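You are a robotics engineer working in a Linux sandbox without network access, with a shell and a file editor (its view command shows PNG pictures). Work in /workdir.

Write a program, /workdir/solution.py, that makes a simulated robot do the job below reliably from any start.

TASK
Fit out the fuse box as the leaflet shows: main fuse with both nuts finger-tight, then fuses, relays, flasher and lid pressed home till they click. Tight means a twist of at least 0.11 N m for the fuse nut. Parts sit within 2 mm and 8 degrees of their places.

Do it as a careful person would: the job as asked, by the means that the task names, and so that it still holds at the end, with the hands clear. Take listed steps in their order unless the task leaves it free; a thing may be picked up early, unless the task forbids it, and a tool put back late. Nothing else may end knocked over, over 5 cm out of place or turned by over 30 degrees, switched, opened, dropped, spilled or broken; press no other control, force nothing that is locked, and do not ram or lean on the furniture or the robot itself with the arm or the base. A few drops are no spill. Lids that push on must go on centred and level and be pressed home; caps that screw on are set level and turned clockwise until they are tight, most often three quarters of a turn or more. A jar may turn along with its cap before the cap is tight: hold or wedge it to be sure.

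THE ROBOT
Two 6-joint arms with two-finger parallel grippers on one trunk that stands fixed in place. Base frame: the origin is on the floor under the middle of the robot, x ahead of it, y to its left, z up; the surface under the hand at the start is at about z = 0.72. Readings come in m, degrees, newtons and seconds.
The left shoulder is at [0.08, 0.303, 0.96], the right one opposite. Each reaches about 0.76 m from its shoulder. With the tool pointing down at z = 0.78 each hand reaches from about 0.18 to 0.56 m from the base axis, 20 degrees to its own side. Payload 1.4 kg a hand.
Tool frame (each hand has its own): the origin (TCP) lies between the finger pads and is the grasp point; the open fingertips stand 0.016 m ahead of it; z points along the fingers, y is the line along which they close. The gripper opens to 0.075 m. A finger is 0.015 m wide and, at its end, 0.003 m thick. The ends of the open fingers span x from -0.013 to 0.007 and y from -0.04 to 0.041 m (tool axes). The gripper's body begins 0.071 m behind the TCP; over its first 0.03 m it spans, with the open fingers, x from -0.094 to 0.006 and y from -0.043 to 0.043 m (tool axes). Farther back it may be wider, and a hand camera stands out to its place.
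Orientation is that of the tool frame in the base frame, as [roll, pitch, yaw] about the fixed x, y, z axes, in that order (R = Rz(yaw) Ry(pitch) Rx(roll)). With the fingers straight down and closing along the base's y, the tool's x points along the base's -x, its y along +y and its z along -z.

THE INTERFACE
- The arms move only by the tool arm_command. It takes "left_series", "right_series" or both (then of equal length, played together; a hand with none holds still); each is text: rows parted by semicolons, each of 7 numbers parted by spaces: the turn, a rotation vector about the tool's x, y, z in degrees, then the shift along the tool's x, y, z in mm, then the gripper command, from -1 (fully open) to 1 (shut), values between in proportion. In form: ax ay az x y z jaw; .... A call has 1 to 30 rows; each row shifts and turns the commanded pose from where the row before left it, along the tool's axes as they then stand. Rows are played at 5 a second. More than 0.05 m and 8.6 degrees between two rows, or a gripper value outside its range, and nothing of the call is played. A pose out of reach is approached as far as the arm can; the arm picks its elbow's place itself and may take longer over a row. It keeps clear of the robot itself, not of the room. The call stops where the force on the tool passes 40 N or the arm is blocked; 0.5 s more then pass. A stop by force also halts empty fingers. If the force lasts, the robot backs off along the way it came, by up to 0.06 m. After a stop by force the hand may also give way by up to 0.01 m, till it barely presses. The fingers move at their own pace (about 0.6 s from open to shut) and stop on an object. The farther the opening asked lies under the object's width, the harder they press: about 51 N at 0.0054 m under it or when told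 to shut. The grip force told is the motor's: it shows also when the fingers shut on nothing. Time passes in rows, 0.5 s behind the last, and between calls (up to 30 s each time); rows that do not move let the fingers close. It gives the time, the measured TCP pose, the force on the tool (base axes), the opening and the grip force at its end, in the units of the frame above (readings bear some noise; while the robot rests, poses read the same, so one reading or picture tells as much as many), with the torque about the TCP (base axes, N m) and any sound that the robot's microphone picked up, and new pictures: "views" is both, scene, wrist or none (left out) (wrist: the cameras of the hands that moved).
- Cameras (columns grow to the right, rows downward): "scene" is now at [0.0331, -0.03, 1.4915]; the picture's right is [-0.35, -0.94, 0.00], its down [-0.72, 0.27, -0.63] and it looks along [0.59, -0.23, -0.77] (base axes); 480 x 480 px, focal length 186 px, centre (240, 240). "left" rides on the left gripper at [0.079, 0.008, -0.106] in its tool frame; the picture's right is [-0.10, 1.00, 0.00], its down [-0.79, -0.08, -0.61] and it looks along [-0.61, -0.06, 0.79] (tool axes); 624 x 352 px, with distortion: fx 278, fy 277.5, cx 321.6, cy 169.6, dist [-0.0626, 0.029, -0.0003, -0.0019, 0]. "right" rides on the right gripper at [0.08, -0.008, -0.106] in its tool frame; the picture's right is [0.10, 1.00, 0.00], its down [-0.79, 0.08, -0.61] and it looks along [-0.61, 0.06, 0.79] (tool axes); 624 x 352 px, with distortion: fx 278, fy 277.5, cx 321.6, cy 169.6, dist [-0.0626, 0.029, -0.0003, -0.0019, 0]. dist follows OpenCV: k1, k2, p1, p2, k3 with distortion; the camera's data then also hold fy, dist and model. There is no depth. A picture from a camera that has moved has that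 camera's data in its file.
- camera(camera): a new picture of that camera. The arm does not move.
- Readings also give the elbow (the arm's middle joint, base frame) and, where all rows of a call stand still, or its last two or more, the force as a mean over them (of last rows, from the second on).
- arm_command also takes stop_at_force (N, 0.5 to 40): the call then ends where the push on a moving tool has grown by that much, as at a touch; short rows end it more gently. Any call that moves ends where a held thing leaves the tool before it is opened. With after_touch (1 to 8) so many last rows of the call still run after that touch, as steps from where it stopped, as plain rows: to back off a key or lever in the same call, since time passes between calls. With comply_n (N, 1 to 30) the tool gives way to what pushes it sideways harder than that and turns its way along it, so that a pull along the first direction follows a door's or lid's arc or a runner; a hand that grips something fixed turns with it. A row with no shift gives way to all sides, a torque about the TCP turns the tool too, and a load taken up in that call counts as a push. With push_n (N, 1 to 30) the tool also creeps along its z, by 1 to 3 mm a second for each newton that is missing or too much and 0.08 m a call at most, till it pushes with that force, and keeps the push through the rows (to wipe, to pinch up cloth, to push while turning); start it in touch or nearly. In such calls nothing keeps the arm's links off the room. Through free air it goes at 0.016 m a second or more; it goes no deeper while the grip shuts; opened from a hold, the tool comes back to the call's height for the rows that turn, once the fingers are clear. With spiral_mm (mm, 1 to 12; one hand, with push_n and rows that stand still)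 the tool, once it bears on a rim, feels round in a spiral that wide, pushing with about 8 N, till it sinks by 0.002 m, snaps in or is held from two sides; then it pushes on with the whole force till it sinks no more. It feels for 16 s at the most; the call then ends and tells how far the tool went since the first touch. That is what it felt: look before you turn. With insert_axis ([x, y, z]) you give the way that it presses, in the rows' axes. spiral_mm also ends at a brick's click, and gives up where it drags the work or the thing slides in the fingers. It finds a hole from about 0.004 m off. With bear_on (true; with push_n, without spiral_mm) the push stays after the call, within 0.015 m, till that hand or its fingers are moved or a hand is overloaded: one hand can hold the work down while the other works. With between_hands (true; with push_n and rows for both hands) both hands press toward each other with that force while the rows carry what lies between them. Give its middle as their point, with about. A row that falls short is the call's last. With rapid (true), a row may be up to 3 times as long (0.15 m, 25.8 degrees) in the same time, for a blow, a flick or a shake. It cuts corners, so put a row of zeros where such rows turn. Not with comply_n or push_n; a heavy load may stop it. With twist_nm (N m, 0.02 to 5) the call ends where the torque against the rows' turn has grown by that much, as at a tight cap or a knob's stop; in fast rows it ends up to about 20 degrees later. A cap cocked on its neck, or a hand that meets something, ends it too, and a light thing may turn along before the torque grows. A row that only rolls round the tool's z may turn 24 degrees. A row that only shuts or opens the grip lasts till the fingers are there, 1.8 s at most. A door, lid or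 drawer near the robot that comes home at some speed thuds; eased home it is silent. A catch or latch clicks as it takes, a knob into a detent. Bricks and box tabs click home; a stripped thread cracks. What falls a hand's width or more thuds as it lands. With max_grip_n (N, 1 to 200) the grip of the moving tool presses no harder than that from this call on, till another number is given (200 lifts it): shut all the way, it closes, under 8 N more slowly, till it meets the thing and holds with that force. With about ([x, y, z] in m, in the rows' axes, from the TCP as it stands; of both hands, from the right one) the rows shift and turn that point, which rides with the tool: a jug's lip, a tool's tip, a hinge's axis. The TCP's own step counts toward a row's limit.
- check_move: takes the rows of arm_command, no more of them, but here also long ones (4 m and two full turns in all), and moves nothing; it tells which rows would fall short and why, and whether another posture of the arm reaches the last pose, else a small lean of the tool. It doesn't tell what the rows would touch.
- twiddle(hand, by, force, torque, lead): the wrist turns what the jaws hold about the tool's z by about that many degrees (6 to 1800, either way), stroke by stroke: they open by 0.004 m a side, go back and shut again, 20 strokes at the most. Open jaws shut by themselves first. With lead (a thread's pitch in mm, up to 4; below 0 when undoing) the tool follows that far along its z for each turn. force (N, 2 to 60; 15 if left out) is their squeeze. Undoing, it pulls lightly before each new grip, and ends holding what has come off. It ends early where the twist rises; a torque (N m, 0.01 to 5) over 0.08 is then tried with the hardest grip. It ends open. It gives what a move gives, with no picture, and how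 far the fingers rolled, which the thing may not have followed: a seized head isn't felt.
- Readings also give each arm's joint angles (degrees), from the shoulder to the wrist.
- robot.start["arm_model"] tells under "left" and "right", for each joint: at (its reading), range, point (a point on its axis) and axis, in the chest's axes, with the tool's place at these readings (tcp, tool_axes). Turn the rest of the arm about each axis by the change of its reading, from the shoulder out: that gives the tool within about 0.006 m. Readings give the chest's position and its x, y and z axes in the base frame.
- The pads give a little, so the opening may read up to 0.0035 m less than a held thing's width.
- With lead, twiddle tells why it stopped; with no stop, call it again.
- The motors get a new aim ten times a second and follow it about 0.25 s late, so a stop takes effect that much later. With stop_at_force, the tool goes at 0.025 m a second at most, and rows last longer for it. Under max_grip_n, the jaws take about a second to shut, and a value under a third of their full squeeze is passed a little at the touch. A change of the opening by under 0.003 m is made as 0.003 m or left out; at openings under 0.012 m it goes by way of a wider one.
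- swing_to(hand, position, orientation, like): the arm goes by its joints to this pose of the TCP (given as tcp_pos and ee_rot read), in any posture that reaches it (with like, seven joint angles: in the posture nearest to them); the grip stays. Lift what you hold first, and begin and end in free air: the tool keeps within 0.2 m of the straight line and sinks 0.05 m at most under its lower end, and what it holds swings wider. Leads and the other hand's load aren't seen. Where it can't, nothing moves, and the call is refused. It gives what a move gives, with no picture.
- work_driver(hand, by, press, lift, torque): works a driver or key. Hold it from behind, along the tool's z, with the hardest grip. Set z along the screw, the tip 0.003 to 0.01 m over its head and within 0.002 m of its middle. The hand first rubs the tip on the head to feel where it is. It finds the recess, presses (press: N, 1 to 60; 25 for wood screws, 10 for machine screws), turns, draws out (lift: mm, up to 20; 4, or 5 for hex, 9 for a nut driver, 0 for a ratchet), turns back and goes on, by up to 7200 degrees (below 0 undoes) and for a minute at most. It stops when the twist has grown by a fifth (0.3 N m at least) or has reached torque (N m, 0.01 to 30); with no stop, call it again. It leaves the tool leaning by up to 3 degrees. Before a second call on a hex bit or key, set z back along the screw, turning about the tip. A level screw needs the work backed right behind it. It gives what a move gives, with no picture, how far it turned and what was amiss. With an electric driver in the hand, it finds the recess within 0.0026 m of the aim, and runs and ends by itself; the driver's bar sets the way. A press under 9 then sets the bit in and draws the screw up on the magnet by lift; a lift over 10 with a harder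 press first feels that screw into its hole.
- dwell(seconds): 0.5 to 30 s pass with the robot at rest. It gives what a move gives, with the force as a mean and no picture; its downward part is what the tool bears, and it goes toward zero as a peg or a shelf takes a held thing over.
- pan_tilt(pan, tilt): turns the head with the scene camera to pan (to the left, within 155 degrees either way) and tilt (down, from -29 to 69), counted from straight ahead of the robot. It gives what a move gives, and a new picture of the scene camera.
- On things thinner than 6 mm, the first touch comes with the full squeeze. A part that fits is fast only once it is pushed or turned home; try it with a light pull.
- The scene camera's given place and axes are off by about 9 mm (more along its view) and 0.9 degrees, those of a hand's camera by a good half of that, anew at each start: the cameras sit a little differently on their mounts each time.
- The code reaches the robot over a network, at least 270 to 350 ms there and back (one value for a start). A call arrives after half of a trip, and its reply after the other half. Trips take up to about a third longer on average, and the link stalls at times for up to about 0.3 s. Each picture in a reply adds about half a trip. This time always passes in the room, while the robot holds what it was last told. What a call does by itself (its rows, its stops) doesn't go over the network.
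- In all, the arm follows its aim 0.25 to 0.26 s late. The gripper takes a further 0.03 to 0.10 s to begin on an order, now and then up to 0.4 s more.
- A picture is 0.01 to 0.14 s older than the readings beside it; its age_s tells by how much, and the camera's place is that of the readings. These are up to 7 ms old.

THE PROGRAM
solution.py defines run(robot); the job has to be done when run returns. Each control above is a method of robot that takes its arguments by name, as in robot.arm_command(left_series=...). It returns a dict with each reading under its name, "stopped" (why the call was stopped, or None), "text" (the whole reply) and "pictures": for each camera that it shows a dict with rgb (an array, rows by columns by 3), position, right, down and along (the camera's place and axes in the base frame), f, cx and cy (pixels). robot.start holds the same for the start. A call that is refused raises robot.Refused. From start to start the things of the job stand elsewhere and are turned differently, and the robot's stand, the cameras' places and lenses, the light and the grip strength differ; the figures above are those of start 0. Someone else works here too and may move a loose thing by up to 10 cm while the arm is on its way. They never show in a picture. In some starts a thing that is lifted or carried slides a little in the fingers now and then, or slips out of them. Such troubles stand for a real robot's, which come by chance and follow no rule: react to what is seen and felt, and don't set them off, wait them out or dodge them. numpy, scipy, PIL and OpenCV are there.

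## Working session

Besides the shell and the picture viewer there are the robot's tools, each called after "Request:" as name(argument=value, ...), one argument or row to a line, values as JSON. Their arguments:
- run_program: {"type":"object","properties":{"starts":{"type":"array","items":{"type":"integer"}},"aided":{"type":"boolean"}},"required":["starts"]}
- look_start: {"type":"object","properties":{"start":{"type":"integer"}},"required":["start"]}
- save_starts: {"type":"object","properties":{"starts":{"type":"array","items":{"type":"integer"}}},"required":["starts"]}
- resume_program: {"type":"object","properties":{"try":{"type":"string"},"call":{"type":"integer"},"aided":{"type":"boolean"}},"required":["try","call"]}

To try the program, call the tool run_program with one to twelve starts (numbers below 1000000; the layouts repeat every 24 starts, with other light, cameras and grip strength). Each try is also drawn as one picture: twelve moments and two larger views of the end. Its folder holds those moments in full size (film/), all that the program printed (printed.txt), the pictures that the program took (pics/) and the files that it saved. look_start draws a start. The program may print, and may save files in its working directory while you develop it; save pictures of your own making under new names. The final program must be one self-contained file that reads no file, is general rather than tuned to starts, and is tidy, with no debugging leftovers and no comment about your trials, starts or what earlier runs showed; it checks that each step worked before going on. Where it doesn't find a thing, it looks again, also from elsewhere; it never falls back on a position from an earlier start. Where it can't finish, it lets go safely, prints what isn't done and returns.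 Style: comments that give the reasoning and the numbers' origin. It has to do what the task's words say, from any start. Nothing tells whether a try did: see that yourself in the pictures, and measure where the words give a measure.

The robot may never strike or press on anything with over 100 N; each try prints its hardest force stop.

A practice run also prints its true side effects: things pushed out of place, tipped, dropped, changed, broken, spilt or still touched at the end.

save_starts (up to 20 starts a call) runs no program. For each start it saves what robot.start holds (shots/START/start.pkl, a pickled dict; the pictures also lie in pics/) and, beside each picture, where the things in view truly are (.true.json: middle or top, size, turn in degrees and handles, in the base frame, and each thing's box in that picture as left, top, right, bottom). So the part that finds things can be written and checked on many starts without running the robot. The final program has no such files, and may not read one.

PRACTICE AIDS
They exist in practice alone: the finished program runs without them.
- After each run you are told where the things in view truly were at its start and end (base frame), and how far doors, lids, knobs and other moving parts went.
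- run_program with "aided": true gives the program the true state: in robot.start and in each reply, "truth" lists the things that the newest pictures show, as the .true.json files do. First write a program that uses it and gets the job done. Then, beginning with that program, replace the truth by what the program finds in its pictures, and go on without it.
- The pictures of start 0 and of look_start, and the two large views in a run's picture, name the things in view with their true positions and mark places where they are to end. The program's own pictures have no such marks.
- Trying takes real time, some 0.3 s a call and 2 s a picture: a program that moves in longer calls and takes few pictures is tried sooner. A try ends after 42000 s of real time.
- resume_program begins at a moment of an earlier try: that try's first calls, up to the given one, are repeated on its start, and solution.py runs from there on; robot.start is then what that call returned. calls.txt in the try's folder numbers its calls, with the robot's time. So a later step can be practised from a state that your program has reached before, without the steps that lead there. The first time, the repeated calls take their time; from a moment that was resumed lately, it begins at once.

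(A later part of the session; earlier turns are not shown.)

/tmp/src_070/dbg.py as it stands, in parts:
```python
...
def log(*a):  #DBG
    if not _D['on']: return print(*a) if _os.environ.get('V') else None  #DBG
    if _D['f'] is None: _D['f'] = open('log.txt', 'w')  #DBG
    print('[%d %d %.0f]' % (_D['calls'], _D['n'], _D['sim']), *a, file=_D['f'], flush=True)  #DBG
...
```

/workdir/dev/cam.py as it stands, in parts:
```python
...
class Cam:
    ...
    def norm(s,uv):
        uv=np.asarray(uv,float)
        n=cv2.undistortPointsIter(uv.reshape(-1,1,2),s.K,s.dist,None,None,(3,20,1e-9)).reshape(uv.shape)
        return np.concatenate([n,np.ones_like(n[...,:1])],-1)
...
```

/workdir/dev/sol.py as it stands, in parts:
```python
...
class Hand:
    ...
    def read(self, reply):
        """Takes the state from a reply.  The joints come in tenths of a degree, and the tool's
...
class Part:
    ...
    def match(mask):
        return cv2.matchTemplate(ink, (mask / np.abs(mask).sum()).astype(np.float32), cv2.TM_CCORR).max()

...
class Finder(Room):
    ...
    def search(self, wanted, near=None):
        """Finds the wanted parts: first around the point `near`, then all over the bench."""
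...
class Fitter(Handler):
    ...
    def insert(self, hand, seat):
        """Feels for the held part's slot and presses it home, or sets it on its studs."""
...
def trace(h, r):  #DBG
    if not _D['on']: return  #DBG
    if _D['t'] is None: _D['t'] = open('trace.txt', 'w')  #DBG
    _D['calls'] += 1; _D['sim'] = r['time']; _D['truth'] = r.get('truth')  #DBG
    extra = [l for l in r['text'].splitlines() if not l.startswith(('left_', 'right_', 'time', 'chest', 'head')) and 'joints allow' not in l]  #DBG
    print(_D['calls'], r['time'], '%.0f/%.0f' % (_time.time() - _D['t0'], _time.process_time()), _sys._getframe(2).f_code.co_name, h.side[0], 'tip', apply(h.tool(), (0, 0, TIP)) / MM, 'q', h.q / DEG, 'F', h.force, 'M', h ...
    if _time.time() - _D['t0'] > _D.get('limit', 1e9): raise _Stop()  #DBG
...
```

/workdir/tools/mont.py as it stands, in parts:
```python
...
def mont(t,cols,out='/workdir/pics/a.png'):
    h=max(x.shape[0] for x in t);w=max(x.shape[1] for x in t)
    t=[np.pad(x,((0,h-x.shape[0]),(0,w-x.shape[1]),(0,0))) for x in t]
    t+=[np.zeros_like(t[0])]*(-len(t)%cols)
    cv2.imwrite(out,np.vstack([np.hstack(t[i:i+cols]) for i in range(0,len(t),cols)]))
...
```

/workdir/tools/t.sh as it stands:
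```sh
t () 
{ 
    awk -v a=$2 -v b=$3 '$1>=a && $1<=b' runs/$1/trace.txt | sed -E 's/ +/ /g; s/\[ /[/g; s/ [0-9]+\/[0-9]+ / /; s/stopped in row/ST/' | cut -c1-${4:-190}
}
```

```bash
cd /workdir; tools/l 070_start108 825 1300 'settled|box|faces|pressed|checkpoint' 150 | awk '!/ at /{print; n=0} / at /{if (n++<1 || $1 ~ /\[12[0-9][0-9]/) print}' | cut -c1-110 | head -100; cat tools/vv; ls runs/070_start108/s | sed -n '20,75p' | tr '\n' ' '
```

```text
[825 213 1858] locate left nut 0.00 shown 1.00 True [1.66 -0.67 -0.06] [0.22 0.04 17.85]
[825 213 1858] TROUBLE the left nut or the block is not where it was 
[839 216 1888] cand neutral nut 0.48 [-252.94 -18.26 -21.36] True 0.01
[843 217 1902] cand neutral nut 0.65 [-255.97 -17.57 -22.87] True -0.02
[843 217 1902] FOUND left nut 0.65 [0.35 0.01 0.72] [0 0 1]
[843 217 1902] PICK left nut right [0 0 1] [0 -1 0] 40 0 0.0100 0.0290
[848 218 1920] locate left nut 0.79 shown 1.00 True [-0.9 4.85 1.18] [0.11 -0.08 3.14]
[854 219 1928] locate left nut 0.82 shown 1.00 False [-1.44 1.45 0.66] [0 0 15.46]
[863 219 1943] shut right 0.0095 0.0130
[870 221 1960] held right 2.15 [-0.54 0.69 -0.31]
[881 229 1979] at [0.08 0.1 15.41] [0.03 0.22 0.05] [-1.64 -0.54 2.2 ] 
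[887 231 1990] gauge -1.2 [1.08 0.74 14.41]
[902 243 2015] at [-0.3 0.5 14.19] [0.03 0.03 0.15] [1.63 0.94 1.12] 
[908 245 2025] gauge -0.0 [1.07 0.74 14.45]
[918 252 2041] at [0.01 -0.83 14.13] [-0.04 -0.18 -0.06] [0.78 0.29 1.9 ] 
[924 254 2052] gauge 0.1 [1.11 0.73 14.27]
[936 263 2071] at [-1.36 -0.03 14.1 ] [-0.1 -0 -0.11] [0.24 -0.09 2.22] 
[942 265 2082] gauge 0.1 [1.15 0.73 14.09]
[948 267 2091] held right 2.23 [-0.43 -0 -0.1 ]
[955 271 2103] at [0.55 -1.99 14.59] [-0.01 0.25 0.23] [-1.62 -0.65 1.31] 
[961 273 2113] gauge -0.3 [0.59 0.72 14.55]
[967 276 2123] at [-2.02 -0.59 14.2 ] [-0.31 0.32 0.03] [-0.73 -0.4 1.97] 
[973 278 2134] gauge 0.0 [0.6 0.71 14.49]
[989 291 2160] at [1.24 -0.8 13.78] [-0.38 -0.1 0.09] [-1.82 -1.07 1.88] 
[995 293 2170] gauge 0.5 [0.78 0.69 13.74]
[1008 303 2191] at [0.06 1.47 13.98] [-0.23 -0.06 0.04] [1.86 1.24 1.85] 
[1014 305 2201] gauge 0.3 [0.88 0.68 13.28]
[1020 307 2211] held right 1.91 [-1.07 -0.01 -0.26]
[1030 314 2228] at [2.11 -0.36 15.08] [0.1 0.05 -0.26] [0.37 0.4 1.77] 
[1036 316 2238] gauge -0.9 [-0.53 0.71 14.48]
[1044 321 2252] at [-1.54 1.19 14.14] [0.1 0.13 -0.04] [0.95 0.95 1.4 ] 
[1050 323 2262] gauge 0.1 [-0.48 0.7 14.29]
[1061 331 2280] at [-0.77 -1.38 14 ] [-0.04 -0.01 -0.06] [-0.52 -0.38 0.79] 
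[1067 333 2291] gauge 0.2 [-0.42 0.69 14.02]
[1076 339 2307] at [0.84 0.18 14.16] [-0.12 0 -0.14] [-2.77 -1.61 0.19] 
[1082 341 2318] gauge 0.1 [-0.39 0.69 13.88]
[1088 343 2327] held right 1.57 [-0.59 0.34 -0.24]
[1088 343 2327] TROUBLE the left nut did not go in 
[1092 343 2334] LAY left nut [0.32 0 0.73] [0 -0 1]
[1110 346 2378] cand neutral nut 0.61 [-276.6 -36.6 -21.39] True -0.04
[1114 347 2391] cand neutral nut 0.62 [-275.9 -37.07 -21.43] True -0.05
[1114 347 2391] FOUND left nut 0.62 [0.32 -0 0.73] [-0 1 -0]
[1114 347 2391] PICK left nut right [0 1 -0] [1 0 0] -40 0 0.0110 0.0310
[1118 348 2404] locate left nut 0.73 shown 1.00 False [-0.9 -1.5 -0.01] [0.03 0.08 -3.11]
[1122 349 2410] locate left nut 0.54 shown 1.00 True [-3.65 1.07 0.04] [0.04 0.08 13.01]
[1141 349 2440] shut right 0.0095 0.0150
[1142 349 2443] LAY left nut [0.32 0 0.73] [0 -0 1]
[1161 352 2490] cand neutral nut 0.64 [-279.11 -25.56 -21.41] True -0.05
[1164 353 2495] cand neutral nut 0.60 [-278.83 -24.97 -21.38] True 0.00
[1164 353 2495] FOUND left nut 0.60 [0.32 0.01 0.73] [-0 1 -0]
[1164 353 2495] PICK left nut left [0 1 -0] [0 0 -1] -37 0 0.0110 0.0260
[1168 354 2506] locate left nut 0.81 shown 1.00 True [-0.76 -0.87 -0.01] [0 -0 -6.94]
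[1173 355 2513] locate left nut 0.79 shown 1.00 True [0.77 0.71 0 ] [0 0 4.21]
[1179 355 2524] shut left 0.0095 0.0100
[1180 355 2527] LAY left nut [0.32 0 0.73] [0.87 0.5 -0 ]
[1200 358 2569] cand neutral nut 0.57 [-280.04 -38.77 -21.38] True -0.04
[1203 359 2575] cand neutral nut 0.59 [-281.5 -38.31 -22.88] True -0.05
[1203 359 2575] FOUND left nut 0.59 [0.32 -0 0.72] [0 -0 1]
[1203 359 2575] PICK left nut right [0 0 1] [0 1 0] 40 0 0.0100 0.0290
[1207 360 2586] locate left nut 0.96 shown 1.00 True [2.55 5.13 1.58] [-0 -0 5.06]
[1211 361 2593] locate left nut 0.92 shown 1.00 True [-0.43 -0.34 -0.12] [0 -0 -16.13]
[1222 361 2612] shut right 0.0095 0.0130
[1228 363 2625] held right 2.49 [-3.27 -0.72 -0.69]
[1237 369 2640] at [1.18 0.77 17.55] [0.14 -0.1 0.22] [-1.29 -0.3 2.34] 
[1239 370 2644] at [1.37 0.91 17.55] [0.21 -0.14 0.23] [-1.23 -0.51 2.66] 
[1242 371 2649] at [1.83 1.34 17.58] [0.29 -0.23 0.22] [-0.07 -0.15 1.76] 
[1245 372 2654] at [2.04 1.43 17.57] [0.34 -0.3 0.22] [-2.46 -1.73 3.13] 
[1245 372 2654] gauge -3.4 [-2.92 -0.6 17.61]
[1255 379 2672] at [-3.41 -2.7 2.85] [-0.9 0.89 0.04] [0.02 0.19 -0.99] 
[1258 380 2677] at [-4.02 -3.09 2.24] [-0.94 1.06 0.16] [1.41 1.57 -0.12] 
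[1261 381 2684] stroke 0 75 snap 0 [20.87 56.24 79.26 1.93 72.95 -15.04] [33.67 70.15 47.36 38.45 132.76 54.71
[1275 390 2711] OFF the nut 5 0.0073 None
[1277 390 2715] stroke 0 75 snap 0 [20.87 56.24 79.26 1.93 72.95 -15.04] [33.67 70.15 47.36 38.45 132.76 54.71
[1294 402 2744] OFF the nut 5 0.0073 None
[1296 402 2748] stroke 0 75 snap 0 [20.87 56.24 79.26 1.93 72.95 -15.04] [33.67 70.15 47.36 38.45 132.76 54.71
#!/usr/bin/env python3
# vv RUN cols n1 n2 ... -> pics/a.png (whole views)
import sys,glob,pickle,cv2,numpy as np;sys.path.insert(0,'/workdir/tools');from mont import mont
ims=[]
for a in sys.argv[3:]:
    r,n=a.split(':') if ':' in a else (sys.argv[1],a)
    run=sorted(glob.glob('/workdir/runs/'+r+('' if 'start' in r else '_*')))[-1]
    d=pickle.load(open('%s/v/%04d.pkl'%(run,int(n)),'rb'));im=np.ascontiguousarray(cv2.imdecode(d['rgb'],-1)[:,:,::-1]);im=cv2.resize(im,(624,352));cv2.putText(im,n+d['side'][0],(4,16),0,.5,(0,255,255));ims.append(im)
mont(ims,int(sys.argv[2]))
0020_195.jpg 0021_196.jpg 0022_201.jpg 0023_202.jpg 0024_207.jpg 0025_208.jpg 0026_213.jpg 0027_218.jpg 0028_219.jpg 0029_221.jpg 0030_229.jpg 0031_230.jpg 0032_231.jpg 0033_243.jpg 0034_244.jpg 0035_245.jpg 0036_252.jpg 0037_253.jpg 0038_254.jpg 0039_263.jpg 0040_264.jpg 0041_265.jpg 0042_267.jpg 0043_271.jpg 0044_272.jpg 0045_273.jpg 0046_276.jpg 0047_277.jpg 0048_278.jpg 0049_291.jpg 0050_292.jpg 0051_293.jpg 0052_303.jpg 0053_304.jpg 0054_305.jpg 0055_307.jpg 0056_314.jpg 0057_315.jpg 0058_316.jpg 0059_321.jpg 0060_322.jpg 0061_323.jpg 0062_331.jpg 0063_332.jpg 0064_333.jpg 0065_339.jpg 0066_340.jpg 0067_341.jpg 0068_343.jpg 0069_348.jpg 0070_349.jpg 0071_354.jpg 0072_355.jpg 0073_360.jpg 0074_361.jpg 0075_363.jpg 
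```

```bash
cd /workdir; cat > tools/ss <<'E'
#!/usr/bin/env python3
# ss RUN cols n1 n2 ... -> pics/a.png (debug shots by view number)
import sys,glob,cv2,numpy as np;sys.path.insert(0,'/workdir/tools');from mont import mont
run=sorted(glob.glob('/workdir/runs/'+sys.argv[1]))[-1]; ims=[]
for n in sys.argv[3:]:
    for f in sorted(glob.glob('%s/s/*_%s.jpg'%(run,n))):
        im=cv2.resize(cv2.imread(f)[:,:,::-1],(300,300)).copy(); cv2.putText(im,n,(4,290),0,.6,(0,255,255)); ims.append(im)
mont(ims,int(sys.argv[2]))
E
chmod +x tools/ss; tools/ss 070_start108 5 188 189 190 195 196 201 202 207 208 213 218 219 221 348 349 354 355 360 361 363; tools/l 070_start108 643 673 xxx 150; source tools/t.sh; t 070_start108 654 673 170
```

```text
[643 188 1472] PICK left nut right [0 0 1] [0 -1 0] 40 0 0.0100 0.0290
[649 189 1492] locate left nut 0.82 shown 1.00 True [-0.51 1.23 0.34] [-0.22 -0.07 -1.88]
[654 189 1500] settled 4 [-0.12 -0.65 -0.34] elbow 117
[655 190 1501] locate left nut 0.83 shown 1.00 True [-0.56 -0.46 -0.09] [-0.24 0 3.76]
[670 190 1526] settled 14 [-0.93 0.71 0.56] elbow 114
[672 190 1530] shut right 0.0092 0.0130
[673 190 1532] TROUBLE the fingers missed the left nut 
[673 190 1532] checkpoint trouble
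654 1499.5 send r tip [319.31 1.28 738.84] q [38.01 37.24 116.83 9.82 55.52 -57.49] F [-0.2 0.5 0.2] M [-0.06 -0.01 0.01] op 0.029 0.2 
655 1500.6 send r tip [319.35 1.3 738.61] q [38.01 37.29 116.8 9.81 55.52 -57.49] F [-0.35 0.02 0.02] M [-0.02 -0.04 -0.01] op 0.029 0.1 
656 1503.2 send r tip [325.6 11.65 735.17] q [38.22 39.88 113.08 11.89 54.08 -61.71] F [3. 1.2 3.9] M [-0.02 0.06 0.04] op 0.029 0.0 
657 1504.9 send r tip [325.6 11.66 734.93] q [38.22 39.91 113.1 11.82 54.09 -61.7 ] F [1. -1.3 5.1] M [-0.03 0.03 0.02] op 0.029 0.1 
658 1506.6 send r tip [326.09 11.23 734.94] q [38.11 39.92 113.1 11.81 54.04 -61.71] F [1.4 -1.9 5.4] M [-0.06 0.07 -0.01] op 0.029 0.1 
659 1508.3 send r tip [325.02 12.14 734.97] q [38.11 39.88 113.48 11.19 53.57 -61.71] F [1.6 -1.4 6.9] M [-0.07 0.12 0.05] op 0.029 0.1 
660 1510.0 send r tip [325.33 12.22 735.07] q [37.94 39.86 113.78 10.59 53.2 -61.69] F [0.6 -1.3 8.1] M [-0.02 0.12 0.06] op 0.029 0.0 
661 1511.7 send r tip [325.13 12.53 734.76] q [37.99 40.05 113.39 11.1 53.2 -61.69] F [-1.2 -2.2 9.4] M [0. 0.09 0.05] op 0.029 0.4 
662 1513.4 send r tip [325.04 12.6 735.13] q [38.01 39.58 114.61 9.3 53.21 -61.59] F [-0.1 -3.2 9.2] M [-0.01 0.06 0.08] op 0.029 0.3 
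663 1515.1 send r tip [325.32 18.19 734.74] q [38.69 40.59 112.2 11.62 53.43 -61.59] F [1.2 0.4 6.5] M [-0.06 0.13 0. ] op 0.029 0.1 
664 1516.9 send r tip [323.74 17.62 735.34] q [38.71 39.78 114.21 9.1 53.29 -61.59] F [-1.7 0.3 3.2] M [0.01 0.01 -0.06] op 0.029 0.0 
665 1518.6 send r tip [317.25 7.6 725.55] q [38.38 41.22 113.2 12.49 53.79 -61.59] F [1.1 1.1 0.4] M [0.01 -0.05 -0.04] op 0.029 0.0 
666 1520.0 send r tip [315.03 7.24 725.43] q [38.03 41.18 113.97 11.58 52.59 -61.53] F [-1.3 -1.4 0.3] M [0.05 0.01 0.06] op 0.029 0.1 
667 1521.7 send r tip [316.5 7.34 725.21] q [39.1 40.61 114. 11.69 55.41 -61.51] F [-0.5 -0.5 0.9] M [0.01 0. 0. ] op 0.029 0.2 
668 1523.0 send r tip [321.76 2.57 725.24] q [38.1 40.61 114.02 11.7 55.41 -61.57] F [-0.4 -0.9 0.1] M [0. 0.03 -0.03] op 0.029 0.1 
669 1524.7 send r tip [316.22 7.22 725.22] q [39.11 40.58 114.07 11.67 55.41 -61.51] F [0.5 0.5 -0.3] M [0. -0.01 0.01] op 0.029 0.0 
670 1526.0 send r tip [318.88 4.94 725.27] q [38.62 40.58 114.07 11.67 55.41 -61.5 ] F [0. 0.2 -1. ] M [0.01 0.01 0.01] op 0.029 0.2 
671 1528.4 send r tip [318.98 4.94 725.03] q [38.46 40.71 114.02 11.62 55.06 -61.51] F [0.8 -3.2 4.6] M [-0.03 0.06 0.08] op 0.029 0.0 
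672 1530.1 send r tip [318.51 4.98 725.12] q [38.48 40.7 114.01 11.71 55.01 -61.48] F [-0.62 -0.82 1.04] M [0.03 -0.03 0.03] op 0.0092 50.9 
673 1531.8 send r tip [318.5 5.02 725.13] q [38.49 40.7 114.01 11.71 55.01 -61.48] F [-0.66 -0.51 -0.28] M [0.04 -0.03 -0.01] op 0.0294 0.1 
```

View /workdir/pics/a.png

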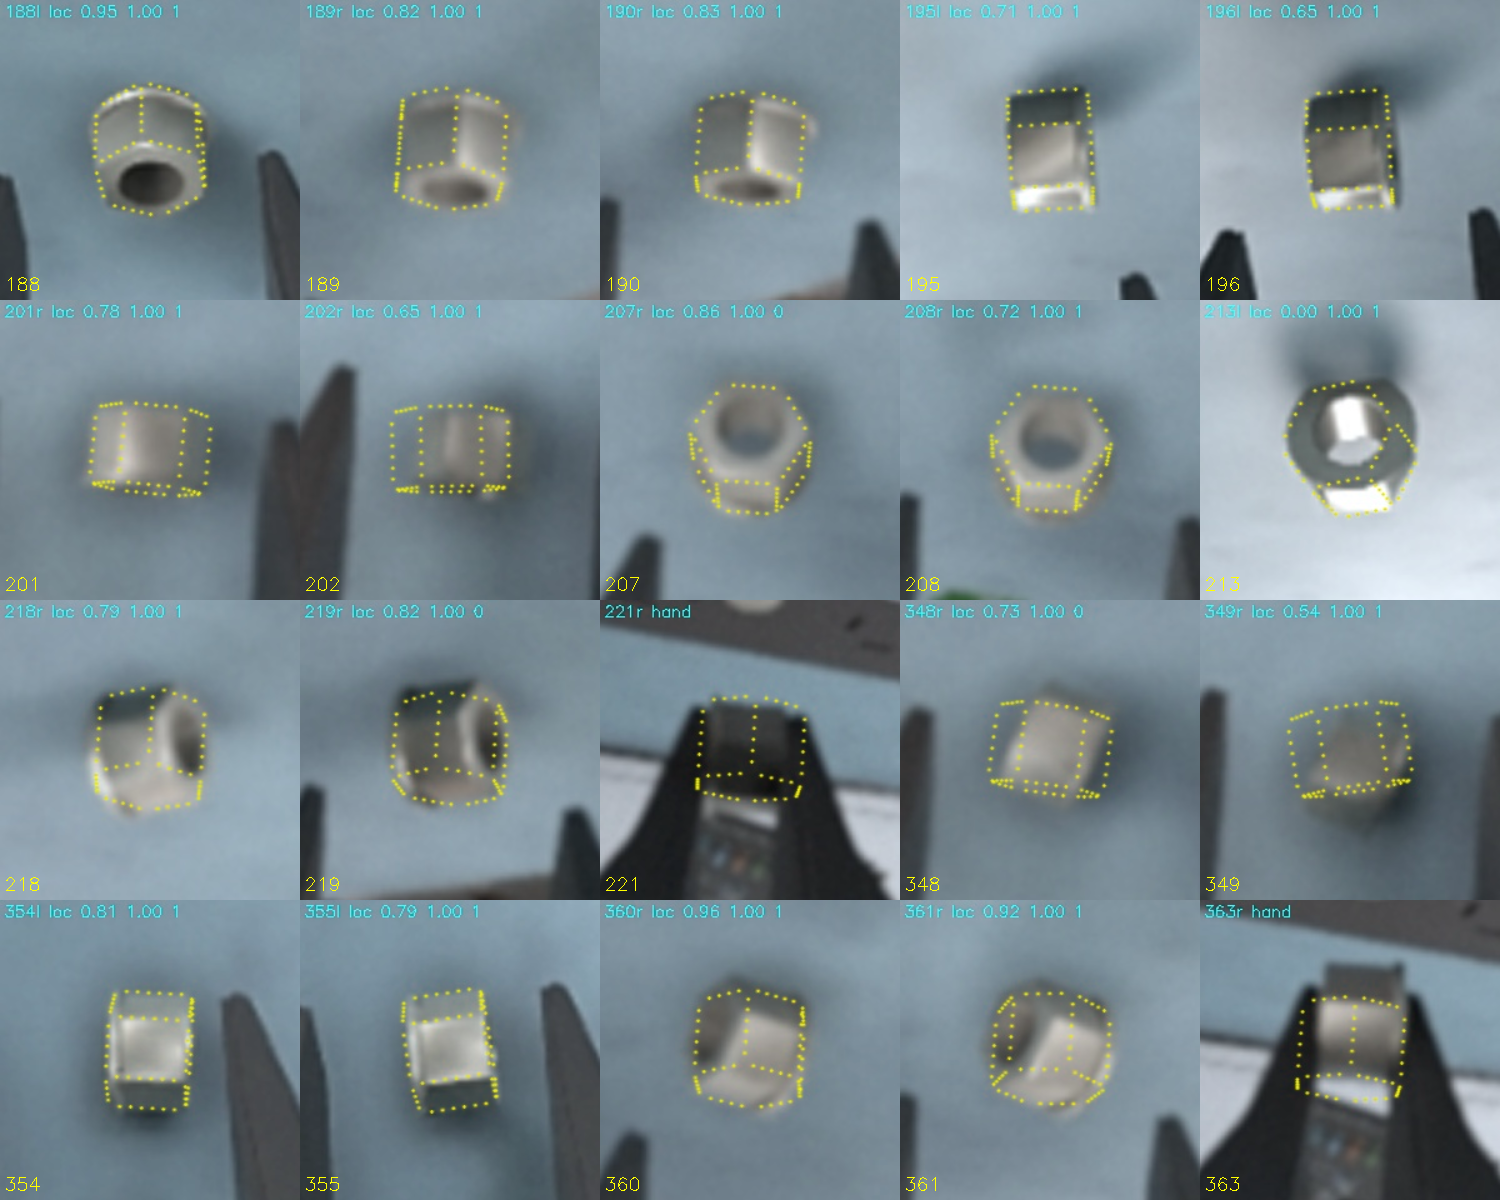

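```bash
cd /workdir; cat src/s2_arm.py
```

```text
# ---------------------------------------------------------------- the arms

JOINTS = [0, 1, 3, 4, 5, 6]        # the third of the seven readings is a dummy
FULL_OPENING = 0.075
TIP = 16 * MM                      # the fingertips, ahead of the TCP
# Joint stiffness (N m / rad), from force readings against the joints' lag when pressing on the bench.
STIFFNESS = np.array([80.0, 80.0, 80.0, 10.0, 10.0, 10.0])
# Lag at which a joint breaks loose from its friction: first guesses, refined as the arm moves.
FRICTION = np.array([0.6, 1.7, 1.1, 1.3, 1.1, 0.9]) * DEG
STRETCHED = 22 * DEG               # the controller straightens the elbow to about 18 degrees
BENT = 36 * DEG                    # a straighter elbow leaves little room for corrections


def finger_solids(opening):
    """The two fingers as four convex bodies in the tool frame.

    A finger, measured with the other hand's camera, is a wedge: 13 x 3 mm at the tip, its edge
    away from the camera sloping back at 47 degrees, 9 mm thick 30 mm up and 28 mm at its root.
    """
    tip = [(6, 0, 16), (-7, 0, 16), (6, 3, 16), (-7, 3, 16)]
    waist = [(4.5, 0, -14), (-40, 0, -14), (4.5, 9.5, -14), (-40, 7, -14)]
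    root = [(2, 0, -66), (-94, 0, -55), (2.5, 28, -54), (-94, 22, -55)]
    return [(np.array(a + b) * MM + [0, opening / 2, 0]) * [1, side, 1]
            for side in (1, -1) for a, b in ((tip, waist), (waist, root))]


GRIPPER_BODY = cuboid((-0.094, -0.047, -0.10), (0.006, 0.047, -0.062))


@functools.lru_cache(maxsize=64)
def gripper_points(opening):
    """Points of the gripper and the wrist, and the distance that each must keep from things."""
    fingers = finger_solids(opening)
    groups = [(fill(fingers[k], 3 * MM), 0.0) for k in (0, 2)] + [(fill(fingers[k], 10 * MM), 4.0) for k in (1, 3)]
    groups += [(fill(GRIPPER_BODY, 14 * MM), 6.0),
               (np.linspace((-0.01, 0, -0.115), (0.07, 0, -0.115), 7), 14.0),    # the camera's stalk
               ([(0.086, 0, -0.114)], 24.0),                                     # the camera
               ([(-0.044, 0, z) for z in (-0.125, -0.15, -0.17, -0.2, -0.24, -0.28)], 48.0)]
    return (np.vstack([points for points, _ in groups]).astype(np.float32),
            np.concatenate([np.full(len(points), radius * MM, np.float32) for points, radius in groups]))


class Hand:
    """One arm with its gripper and camera.

    Joint values `q` are always motor readings.  `tool(q)` is where the tool truly is: it adds the
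    joint errors found by `calibrate`.  The command is tracked as joint values too, since friction
    and stiffness belong to the joints.
    """

    def __init__(self, robot, side):
        self.robot, self.side = robot, side
        start, model = robot.start, robot.start["arm_model"][side]
        chest = np.array(start["chest position"], float)
        self.q_start = np.array(model["at"])[JOINTS] * DEG
        self.limits = np.array(model["range"])[JOINTS] * DEG
        self.points = np.array(model["point"])[JOINTS] + chest
        self.axes = np.array([unit(model["axis"][j]) for j in JOINTS])
        self.twists = np.zeros((6, 4, 4))
        self.twists[:, :3, :3], self.twists[:, :3, 3] = np.cross(np.eye(3), self.axes[:, None]), np.cross(self.points, self.axes)
        axes = Rotation.from_matrix(np.array(model["tool_axes"]).T).as_matrix()
        self.tool_start = pose(model["tcp"] + chest, axes)
        self.shoulder, hinge, elbow, pitch, yaw, _ = self.points
        wrist = yaw + self.axes[4] * ((pitch - yaw) @ self.axes[4])     # where the last two axes meet
        self.wrist = apply(inv(self.tool_start), wrist)
        self.hinge = np.linalg.norm((hinge - self.shoulder)[:2]) + 1j * (hinge - self.shoulder)[2]
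        self.links = np.linalg.norm([elbow - hinge, pitch - elbow, wrist - pitch], axis=1)
        self.signs = np.sign(self.angles(self.forward(self.q_start + 0.01)) - self.angles(self.tool_start))
        self.zeros = self.q_start - self.signs * self.angles(self.tool_start)
        self.edge = {1: FRICTION.copy(), -1: FRICTION.copy()}
        self.jaw = -1.0
        self.load, self.grip = None, None       # the part that is held, and its pose in the tool frame
        self.heard = ""
        self.box = None                         # the box as this hand's camera last had it
        self.adrift, self.stop = False, None    # after a stop the command is unknown
        self.read(start)
        self.command = self.q.copy()
        self.eye_drawn = inv(self.forward(self.q)) @ View(start["pictures"][side]).T
        self.set_errors(np.zeros(18))
        self.sightings = []

    # -- kinematics

    def chain(self, q):
        """Tool poses by the arm's model, and their Jacobians (joints by rows; shift, then turn)."""
        angles = (q - self.q_start)[..., None, None]
        M = np.eye(4) + np.sin(angles) * self.twists + (1 - np.cos(angles)) * (self.twists @ self.twists)
        for j in range(1, 6):
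            M[..., j, :, :] = M[..., j - 1, :, :] @ M[..., j, :, :]
        T = M[..., 5, :, :] @ self.tool_start
        axes, points = ((M[..., :3, :3] @ vectors[..., None])[..., 0] for vectors in (self.axes, self.points))
        return T, np.concatenate([np.cross(axes, T[..., None, :3, 3] - points - M[..., :3, 3]), axes], -1)

    def forward(self, q):
        return self.chain(q)[0]

    def droop(self, q):
        """How far the joints give under the arm's weight: 0.44 degrees at the shoulder and 0.68 at the
        wrist for a level link; the wrist's yaw has 0.17 of play to each side."""
        _, lift, bend, wrist, yaw, _ = np.moveaxis((q - self.zeros) * self.signs, -1, 0)
        level = np.cos(lift - bend + wrist)
        shoulder = np.cos(lift) + 0.6 * np.cos(lift - bend) + 0.25 * level
        none = np.zeros_like(level)
        return np.stack([none, -0.44 * shoulder, none, -0.68 * level * np.cos(yaw), -0.17 * np.tanh(10 * np.sin(yaw)), none], -1) * DEG * self.signs

    def slip(self, q):
        """True joint angles less the readings.  Besides a fixed offset and the droop there is a share
        that acts like a shift and a tilt of the arm's foot, up to 8.6 degrees in any joint.  Form and
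        figures were fitted to pictures of the box from some hundred postures."""
        T, J = self.chain(q)
        wanted = J[..., :3] @ (self.foot + np.cross(self.tilt, T[..., :3, 3] - self.shoulder))[..., None] + J[..., 3:] @ self.tilt[:, None]
        share = np.linalg.solve(J @ np.swapaxes(J, -1, -2) + 0.008 ** 2 * np.eye(6), wanted)[..., 0]
        return self.offsets + self.droop(q) + share / np.maximum(1, np.abs(share).max(-1, keepdims=True) / (8.6 * DEG))

    def tool(self, q=None):
        q = self.q if q is None else np.asarray(q)
        return self.forward(q + self.slip(q))

    def set_errors(self, errors):
        """Errors of the six joints, of the camera's place (6) and of the arm's foot (3 shifts, 3 turns).

        The same fit gives their means, and shows that the large errors of the wrist come with others
        that keep the tool near its place: 4.2 mm of the foot for a degree of pitch, and 0.3 degrees of
        the first joint for one of yaw.
        """
        self.errors = errors
        self.offsets = errors[:6] + [0.3 * errors[4] - errors[17], 0.09 * DEG, 0.2 * DEG, 0, 0, 0]
        self.eye = nudge(self.eye_drawn, errors[6:12])
        self.foot = errors[12:15] + (np.array([4.2, 0, -0.6]) * errors[3] / DEG + [1.3, 0, -1.4]) * MM
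        self.tilt = errors[15:] - (0, 0.89 * DEG, 0)

    def angles(self, T):
        """The arm's six angles for tool poses T, each up to a sign and a constant; NaN if too far.

        Shoulder, elbow and wrist pitch work in one upright plane, in which a point is written as a
        complex number: reach + i height.
        """
        wrist = T[..., :3, :3] @ self.wrist + T[..., :3, 3] - self.shoulder
        swing = np.arctan2(wrist[..., 1], wrist[..., 0])
        flat = (T[..., 0, :3] + 1j * T[..., 1, :3]) * np.exp(-1j * swing)[..., None]
        x, y, z = np.moveaxis(flat.real + 1j * T[..., 2, :3], -1, 0)
        z = z / np.abs(z)
        upper, fore, short = self.links
        span = np.hypot(wrist[..., 0], wrist[..., 1]) + 1j * wrist[..., 2] - short * z - self.hinge
        cosine = (np.abs(span) ** 2 - upper ** 2 - fore ** 2) / (2 * upper * fore)
        bend = np.arccos(np.where(np.abs(cosine) < 1, cosine, np.nan))
        lift = np.angle(span) + np.arctan2(fore * np.sin(bend), upper + fore * np.cos(bend))
        return np.stack([swing, lift, bend, wrap(np.angle(z) - lift + bend), np.arcsin(flat.imag[..., 2].clip(-1, 1)),
                         np.arctan2((y / z).imag, -(x / z).imag)], -1)

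    def postures(self, T, elbow=BENT, margin=4 * DEG):
        """Readings at which the tool is truly at the poses T; NaN where the arm cannot take them."""
        true = self.angles(T) * self.signs + self.zeros
        q = true - self.offsets
        near = ((q > self.limits[:, 0] - 5 * DEG) & (q < self.limits[:, 1] + 5 * DEG)).all(-1)
        for _ in range(5 * near.any()):
            q[near] = true[near] - self.slip(q[near])
        fine = near & ((q > self.limits[:, 0] + margin) & (q < self.limits[:, 1] - margin)).all(-1) & (q[..., 2] > elbow)
        return np.where(fine[..., None], q, np.nan)

    def solve(self, T):
        q = self.postures(T, STRETCHED - 4 * DEG, DEG)
        if np.isnan(q[0]):
            raise Trouble("out of the %s arm's reach" % self.side)
        return q

    # -- readings

    def read(self, reply):
        """Takes the state from a reply.  The joints come in tenths of a degree, and the tool's
        position in tenths of a millimetre; together they give the joints more finely."""
        name = self.side + "_"
        q = np.array(reply[name + "joint angles"], float)[JOINTS] * DEG
        R = Rotation.from_euler("xyz", reply[name + "ee_rot"], degrees=True).as_matrix()
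        self.reading = pose(reply[name + "tcp_pos"], R)
        T, J = self.chain(q)
        weights = np.array([6e3] * 3 + [2e3] * 9)
        error = np.r_[self.reading[:3, 3] - T[:3, 3], rotvec(R @ T[:3, :3].T), np.zeros(6)]
        self.q = q + np.linalg.lstsq(np.vstack([J.T, np.eye(6)]) * weights[:, None], error * weights, rcond=None)[0]
        self.opening = reply[name + "opening"]
        self.grip_force = reply[name + "gripper_force"]
        self.force = np.array(reply.get(name + "mean force", reply[name + "contact_force"]), float)
        self.moment = np.array(reply[name + "moment"], float)
        self.reply = reply

    def holding(self):
        return self.load is not None and self.opening > self.load.kind.thinnest

    def clicked(self):
        return "snap" in self.heard or "click" in self.heard

    def check_load(self):
        if not self.holding():
            raise Trouble("the %s slipped from the fingers" % self.load.name)

    def view(self, picture=None):
        """A picture of this hand's camera (a new one if none is given) with its true pose."""
        view = View(picture or self.robot.camera(camera=self.side)["pictures"][self.side])
        view.q, view.opening, view.tool, view.hand = self.q.copy(), self.opening, self.tool(), self
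        view.T = view.tool @ self.eye
        margin = 2 if len(self.sightings) > 8 else 16        # pixels; the camera's mount is some 5 mm off at first
        view.free = view.outside([apply(view.tool, body) for body in finger_solids(self.opening) + [fill(GRIPPER_BODY, 0.02)]], margin)
        keep_view(view)  #DBG
        return view

    # -- moving

    def rows(self, commands):
        """Rows for arm_command that pass through the given joint commands."""
        rows, last = [], self.command
        for q in commands:
            step = between(self.forward(last), self.forward(q))
            parts = int(max(np.linalg.norm(step[:3]) / 0.045, np.linalg.norm(step[3:]) / (7.8 * DEG))) + 1
            for k in range(parts):
                d = between(*(self.forward(last + (q - last) * (k + i) / parts) for i in (0, 1)))
                rows.append(" ".join("%.4f" % v for v in (*d[3:] / DEG, *d[:3] / MM, self.jaw)))
            last = q
        return rows

    def send(self, rows, **options):
        reply = self.robot.arm_command(**{self.side + "_series": ";".join(rows)}, **options)
        self.take(reply)
        return reply

    def take(self, reply):
        self.read(reply)
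        self.heard += " ".join(line for line in reply["text"].splitlines() if line.startswith("heard"))
        trace(self, reply)  #DBG

    def play(self, commands, **options):
        """Commands the joints as given.  Returns whether all of it was played."""
        if self.adrift:
            self.rebase()
        rows = self.rows(commands)
        for first in range(0, len(rows), 30):
            reply = self.send(rows[first:first + 30], **options)
            if reply["stopped"] or "out of reach" in reply["text"]:
                self.command, self.adrift, self.stop = self.q.copy(), True, reply["stopped"] or "out of reach"
                self.rebase()
                return False
        self.command = np.array(commands[-1])
        return True

    def rebase(self):
        """Sets the command to where the arm is.  Rows are relative, so that their small errors add up."""
        q, angles = self.q.copy(), Rotation.from_matrix(self.reading[:3, :3]).as_euler("xyz", degrees=True)
        with contextlib.suppress(self.robot.Refused):        # too near the robot's body
            self.take(self.robot.swing_to(hand=self.side, position=self.reading[:3, 3].tolist(),
                                          orientation=angles.tolist(), like=self.reply[self.side + "_joint angles"]))
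            self.command, self.adrift = q, False

    def lead(self, direction):
        return np.where(direction > 0, self.edge[1], -self.edge[-1]) * np.abs(direction)

    def learn(self, missed, way, gain):
        """A joint that fell short has more friction than was thought, one that overshot has less.  The straighter the
        elbow, the more the controller's own aim for it scatters, and the less there is to learn."""
        gain = gain * min(1.0, self.q[2] / (60 * DEG)) ** np.array([0, 2, 3, 0, 0, 0])
        for j in np.flatnonzero(way):
            edge = self.edge[int(way[j])]
            edge[j] = np.clip(edge[j] + gain[j] * np.clip(missed[j] * way[j], -0.6 * DEG, 0.6 * DEG), 0.1 * DEG, FRICTION[j] + 1.5 * DEG)

    def stopped(self):
        return Trouble("the %s arm was stopped: %s" % (self.side, self.stop))

    def follow(self, path, learn=True, push=0.0, **options):
        """Moves the joints along `path`.  A joint only turns while its command leads it by its
        friction lag, so that lead is added on the way and taken off at the end."""
        at, way, commands = self.q.copy(), np.zeros(6), []
        for q in path:
            moving = np.abs(q - at) > 0.04 * DEG
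            way = np.where(moving, np.sign(q - at), way)
            if not commands:
                commands.append(at + 0.8 * self.lead(way))
            at = np.where(moving, q, at)
            commands.append(at + self.lead(way) - push * self.lever((0, 0, TIP))[:, 2] / STIFFNESS)
        commands, start = commands + commands[-1:] * 2 + [at], self.q.copy()
        while not self.play(commands, **options):        # next to the robot's body, the lead alone can be refused
            if self.stop != "out of reach" or len(commands) == 1 or np.abs(self.q - start).max() > 2 * DEG:
                raise self.stopped()
            del commands[0]
        if learn:
            self.learn(at - self.q, way, np.full(6, 0.6))

    def kick(self, step, **options):
        """A small step of the joints.  A lead that lasts for only one row moves a joint by 0.3 of what
        it has beyond the friction, which gives finer steps than stick and slip otherwise allow.
        Returns False if the arm is at the end of its reach."""
        start, way = self.q.copy(), np.sign(step)
        short = np.abs(step) < 0.35 * DEG
        held = start + np.where(short, 0, step + self.lead(way))
        peak = held + np.where(short, step / 0.3 + self.lead(way) + 0.2 * DEG * way, 0)
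        played = self.play([held] * (0 if short.all() else 2) + [peak, start + step], **options)
        if played:
            self.learn(start + step - self.q, way, np.where(short, 1.0, 0.5))
        elif self.stop != "out of reach":
            raise self.stopped()
        return played

    def line(self, T, step=15 * MM, start=None):
        """Joint path that takes the tool straight to T."""
        A = self.tool(start)
        d = between(A, T)
        count = int(max(np.linalg.norm(d[:3]) / step, np.linalg.norm(d[3:]) / (5 * DEG))) + 1
        return [self.solve(nudge(A, d * k / count)) for k in range(1, count + 1)]

    def arc(self, goal, start=None):
        """Joint path that turns all joints evenly, in steps of about a row."""
        q = self.q if start is None else start
        count = int(np.abs((goal - q) / [4, 4, 4, 5, 6, 7]).max() / DEG) + 1
        return [q + (goal - q) * k / count for k in range(1, count + 1)]

    def go(self, T, step=15 * MM, **options):
        self.follow(self.line(T, step), **options)

    def lever(self, point):
        """How `point` of the tool moves with each joint (by rows)."""
        T, J = self.chain(self.q + self.slip(self.q))
        return J[:, :3] + np.cross(J[:, 3:], T[:3, :3] @ point)

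    def settle(self, T, point=(0, 0, TIP), within=0.5 * MM, angle=0.7 * DEG, weight=1.0, tries=30):
        """Brings `point` of the tool onto its place in the pose T; returns by how much it is still too high.

        T may be a function that tells the pose from a new picture.  Each step of a joint lands a little
        off, so as few joints move as will do: the wrist is left alone once it is within `angle`, and the
        large joints make up for it.  Where a `dip` follows, the error along its way has less `weight`.
        """
        options = {"views": "wrist"} if callable(T) else {}
        if callable(T):
            self.play([self.command], **options)
        for attempt in range(tries + 1):
            goal = T(self.view(self.reply["pictures"][self.side])) if callable(T) else T
            J, miss = self.lever(point), apply(goal, point) - apply(self.tool(), point)
            scale = np.eye(3) - (1 - weight) * np.outer(unit(J[1]), unit(J[1]))
            error, step = miss @ scale, self.solve(goal) - self.q
            step *= np.abs(step) > angle * np.array([np.inf, np.inf, np.inf, 1, 0.7, 0.7]) * (1 + 0.15 * attempt)
            if (np.linalg.norm(error) < within and not step.any()) or attempt == tries:
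                log('settled', attempt, error / MM, 'elbow %.0f' % (self.q[2] / DEG))  #DBG
                return -miss[2]
            J, within = J @ scale, within * 1.08
            error -= step @ J
            for joints in [], [0], [1], [0, 1], [0, 2], [1, 2], [0, 1, 2]:
                turns = np.linalg.solve(J[joints] @ J[joints].T + 1e-4 * np.eye(len(joints)), J[joints] @ error)
                if np.linalg.norm(error - turns @ J[joints]) < 0.7 * within:
                    break
            step[joints] = turns
            if not self.kick(step, **options):
                return -miss[2]

    def dip(self, distance, force):
        """Lowers the tool by `distance` and on until it bears with about `force`.  The shoulder alone does
        it: a way that is known exactly, since the other joints stay stuck."""
        down = -self.lever((0, 0, TIP))[1, 2] * np.eye(6)[1]
        start = self.q + 0.9 * self.lead(np.sign(down))
        extra = distance * down / (down @ down) + force * down / STIFFNESS + 0.1 * self.lead(np.sign(down))
        self.play([start + extra * k / 4 for k in range(5)] + [start + extra] * 2 + [self.q.copy()])

    def press(self, T, point, force, onward=False):
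        """Moves `point` of the tool straight to its place in T and pushes on with `force`; `onward` from the last push.

        Each joint is commanded beyond its place by just the torque that this force asks of it.  A
        plain command beyond the contact would push askew and let the soft wrist fold.
        """
        goal = self.solve(T)
        torque = self.lever(point) @ force
        way = np.where(np.abs(goal - self.q) > 0.12 * DEG, np.sign(goal - self.q), 0)
        start = self.command if onward else self.q + 0.9 * self.lead(way)
        peak = goal + 0.9 * self.lead(way) + torque / STIFFNESS
        self.play([*np.linspace(start, peak, 6)] + [peak] * 3)
        return self.force

    def ease(self):
        self.play([(self.command + self.q) / 2, self.q.copy()])

    def set_opening(self, opening):
        """Opens or closes the fingers to a width, with the arm at rest."""
        self.jaw = float(np.clip(1 - 2 * opening / FULL_OPENING, -1, 1))
        self.play([self.command] * 3)
```

```bash
cd /workdir; python3 - <<'E'
import glob,re,collections,numpy as np
W=collections.defaultdict(list); drops=collections.Counter(); runs=0
for f in sorted(glob.glob('runs/0[4-7]*/log.txt')):
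    name=None; L=open(f,errors='replace').read().splitlines(); forced=any('DROP' in l for l in L); runs+=len(L)>1500
    for l in L:
        m=re.search(r'PICK (.*?) (left|right) \[',l)
        if m: name=re.sub(r'.* (nut|relay|cartridge)$',r'\1',m.group(1)); name='blade' if 'slot' in name else name
        m=re.search(r'shut \w+ ([\d.]+) ([\d.]+)',l)
        if m and name and '108' not in f: W[name,round(float(m.group(2))*1e3)].append(float(m.group(1))*1e3)
        if 'TROUBLE' in l and ('slipped' in l or 'held th' in l) and not forced: drops[name]+=1
for k,v in sorted(W.items()):
    if len(v)>3: v=np.sort(v); print(k,len(v),v[:6].round(1),np.median(v),v[-6:].round(1))
print(runs,drops)
E
cat dev/dbg.py 2>/dev/null | head -5; sed -n '/^def trace/,/^def /p' src/dbg.py
```

```text
('blade', 5) 300 [3.5 3.6 3.6 3.6 3.6 3.6] 3.9 [4.2 4.2 4.2 4.2 4.2 4.3]
('blade', 19) 546 [ 0.   0.  10.9 10.9 10.9 10.9] 17.8 [20.6 21.  21.1 21.1 22.4 25. ]
('cartridge', 12) 25 [ 0.  10.7 10.8 10.8 10.9 10.9] 10.9 [10.9 10.9 11.  11.1 11.2 11.2]
('cartridge', 14) 239 [ 0.   0.   0.  12.5 12.5 12.6] 13.0 [13.3 13.3 13.3 13.3 13.3 13.3]
('cartridge', 22) 13 [ 0.  20.6 20.7 20.7 20.8 20.8] 20.9 [20.9 21.  21.  21.1 21.1 21.3]
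('flasher', 28) 132 [25.1 25.1 25.2 25.3 25.3 25.3] 26.1 [26.7 26.7 26.7 26.7 26.8 28.4]
('flasher', 37) 13 [35.9 36.1 36.1 36.1 36.1 36.1] 36.1 [36.1 36.1 36.1 36.2 36.3 38.3]
('lid', 14) 75 [0. 0. 0. 0. 0. 0.] 13.5 [13.7 13.7 13.7 13.7 13.7 13.8]
('lid', 50) 56 [ 0.   0.  49.1 49.2 49.3 49.3] 49.5 [49.7 49.9 49.9 49.9 50.2 50.6]
('main fuse', 18) 67 [ 0.  16.6 16.9 16.9 16.9 16.9] 17.0 [17.2 17.2 17.2 17.3 17.3 17.5]
('main fuse', 26) 5 [24.9 25.1 30.  39.6 39.6] 30.0 [24.9 25.1 30.  39.6 39.6]
('nut', 10) 48 [9.1 9.2 9.2 9.4 9.4 9.4] 9.4 [ 9.5  9.5  9.5  9.6 12.  13.3]
('nut', 13) 123 [ 0.   0.   0.  11.8 11.9 11.9] 12.200000000000001 [13.7 13.7 13.7 13.8 13.8 13.8]
('nut', 15) 4 [13.7 13.8 13.8 15.7] 13.799999999999999 [13.7 13.8 13.8 15.7]
('relay', 28) 387 [ 0.   0.   0.  26.2 26.7 26.7] 27.2 [27.5 27.5 27.5 27.6 27.6 32.6]
('relay', 36) 31 [24.3 34.9 34.9 34.9 35.  35. ] 35.1 [35.3 35.3 35.3 35.3 35.3 35.4]
14 Counter({'flasher': 7, 'cartridge': 7, 'relay': 5, 'lid': 4, 'blade': 3})
def trace(h, r):  #DBG
    if not _D['on']: return  #DBG
    if _D['t'] is None: _D['t'] = open('trace.txt', 'w')  #DBG
    _D['calls'] += 1; _D['sim'] = r['time']; _D['truth'] = r.get('truth')  #DBG
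    extra = [l for l in r['text'].splitlines() if not l.startswith(('left_', 'right_', 'time', 'chest', 'head')) and 'joints allow' not in l]  #DBG
    print(_D['calls'], r['time'], '%.0f/%.0f' % (_time.time() - _D['t0'], _time.process_time()), _sys._getframe(2).f_code.co_name, h.side[0], 'tip', apply(h.tool(), (0, 0, TIP)) / MM, 'q', h.q / DEG, 'F', h.force, 'M', h.moment, 'op', h.opening, h.grip_force, r['stopped'] or '', *extra, file=_D['t'], flush=True)  #DBG
    if _time.time() - _D['t0'] > _D.get('limit', 1e9): raise _Stop()  #DBG
class _Stop(Exception): pass  #DBG
def keep_view(v):  #DBG
```

```bash
cd /workdir; python3 - <<'E'
# error of the move that passes a part's top: tip after that move against the tip at the grip
import glob,re,numpy as np
out=[]
for d in sorted(glob.glob('runs/070_*')+glob.glob('runs/067_*')+glob.glob('runs/064_*')):
    T={}
    try:
        for l in open(d+'/trace.txt',errors='replace'):
            m=re.match(r'\s*(\d+)\s+\S+ (\w+) (\w).*?tip \[(.*?)\].*?q \[(.*?)\].*?F \[(.*?)\]',l)
            if m: T[int(m.group(1))]=[np.array(m.group(i).split(),float) for i in (4,5,6)]
    except FileNotFoundError: continue
    pick=None
    for l in open(d+'/log.txt',errors='replace'):
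        m=re.match(r'\[(\d+) \d+ \d+\] (\w+) (.*)',l)
        if not m: continue
        c,w,rest=int(m.group(1)),m.group(2),m.group(3)
        if w=='PICK': pick=rest; loc=[]
        elif w=='locate' and pick: loc.append(c)
        elif w=='shut' and pick:
            if len(loc)==2 and float(pick.split()[-2])>.008 and loc[1]+1 in T and c in T:
                a,b,e=T[loc[1]][0],T[loc[1]+1][0],T[c][0]; u=(a-e)/np.linalg.norm(a-e); err=b-(e+4*u)
                out.append((np.hypot(*err[:2]),d[5:],loc[1]+1,pick[:22],err.round(1),(T[loc[1]+1][1]-T[c][1]).round(1),T[c][1][2]))
            pick=None
out.sort(key=lambda o:-o[0]); print(len(out),np.percentile([o[0] for o in out],[50,75,90,95,99]).round(1))
for o in out[:16]: print('%.1f'%o[0],*o[1:])
E
source tools/t.sh; t 070_start108 643 657 150
```

```text
643 1472.5 send l tip [323.01 3.48 764.13] q [48.32 40.49 95.11 46.2 77.61 -87.81] F [-0.7 0.8 -0.2] M [-0.02 -0.03 0.01] op 0.0241 0.1 
644 1474.5 send r tip [251.66 -358.55 938.68] q [-10.47 -4.81 115.4 72.1 91.66 -23.92] F [0.16 -0.11 0.72] M [0.01 0.02 0.04] op 0.029 0.1 
645 1481.4 send l tip [261.95 356.58 931.44] q [-8.21 -3.69 115.63 69.83 92.59 -29. ] F [1.3 0.1 0.7] M [-0.01 -0.07 -0.02] op 0.0241 0.1 
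646 1483.0 send l tip [254.1 361.66 935.59] q [-10.02 -5.12 115.99 70.79 92.94 -26.91] F [-0.2 0.2 -0.3] M [0. 0. -0.02] op 0.0241 0.0 
647 1489.5 send r tip [319.6 -6.21 755.03] q [36.72 34.92 115.41 16.42 54.32 -61.01] F [0.8 -0.5 -0.9] M [-0.01 -0.01 0.01] op 0.029 0.1 
648 1490.5 rebase r tip [319.44 -6.13 754.99] q [36.74 34.92 115.41 16.41 54.31 -61. ] F [0.8 0.5 -0.8] M [0. 0. -0.01] op 0.029 0.0 
649 1491.6 send r tip [319.44 -6.13 754.99] q [36.74 34.92 115.41 16.41 54.31 -61. ] F [-0.13 -0.02 0.09] M [0.02 -0.02 0.01] op 0.029 0.0 
650 1493.9 send r tip [320.03 -2.15 737. ] q [37.58 37.58 116.49 10.71 55.53 -57.99] F [-0.3 0.2 0.6] M [-0.05 0.01 0.01] op 0.029 0.1 
651 1495.6 send r tip [319.38 -0.34 736.87] q [37.82 37.54 116.84 9.8 55.51 -57.48] F [-0.7 -0.1 -0.1] M [0.01 0.01 0.01] op 0.029 0.1 
652 1496.8 send r tip [320.35 -1.18 736.68] q [37.63 37.58 116.82 9.8 55.5 -57.52] F [0.4 0.3 0.9] M [0. 0. 0.02] op 0.029 0.1 
653 1498.2 send r tip [318.03 0.92 736.96] q [38.09 37.52 116.84 9.82 55.51 -57.49] F [0.3 0.4 0.3] M [-0.01 0. 0. ] op 0.029 0.0 
654 1499.5 send r tip [319.31 1.28 738.84] q [38.01 37.24 116.83 9.82 55.52 -57.49] F [-0.2 0.5 0.2] M [-0.06 -0.01 0.01] op 0.029 0.2 
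655 1500.6 send r tip [319.35 1.3 738.61] q [38.01 37.29 116.8 9.81 55.52 -57.49] F [-0.35 0.02 0.02] M [-0.02 -0.04 -0.01] op 0.029 0.1 
656 1503.2 send r tip [325.6 11.65 735.17] q [38.22 39.88 113.08 11.89 54.08 -61.71] F [3. 1.2 3.9] M [-0.02 0.06 0.04] op 0.029 0.0 
657 1504.9 send r tip [325.6 11.66 734.93] q [38.22 39.91 113.1 11.82 54.09 -61.7 ] F [1. -1.3 5.1] M [-0.03 0.03 0.02] op 0.029 0.1 Traceback (most recent call last):
  File "<stdin>", line 23, in <module>
    return _quantile_unchecked(
        a, q, axis, out, overwrite_input, method, keepdims, weights)
    return _ureduce(a,
                    func=_quantile_ureduce_func,
    ...<5 lines>...
                    overwrite_input=overwrite_input,
                    method=method)
    r = func(a, **kwargs)
    result = _quantile(arr,
                       quantiles=q,
    ...<2 lines>...
                       out=out,
                       weights=wgt)
    slices_having_nans = np.isnan(arr[-1, ...])
                                  ~~~^^^^^^^^^
IndexError: index -1 is out of bounds for axis 0 with size 0
```

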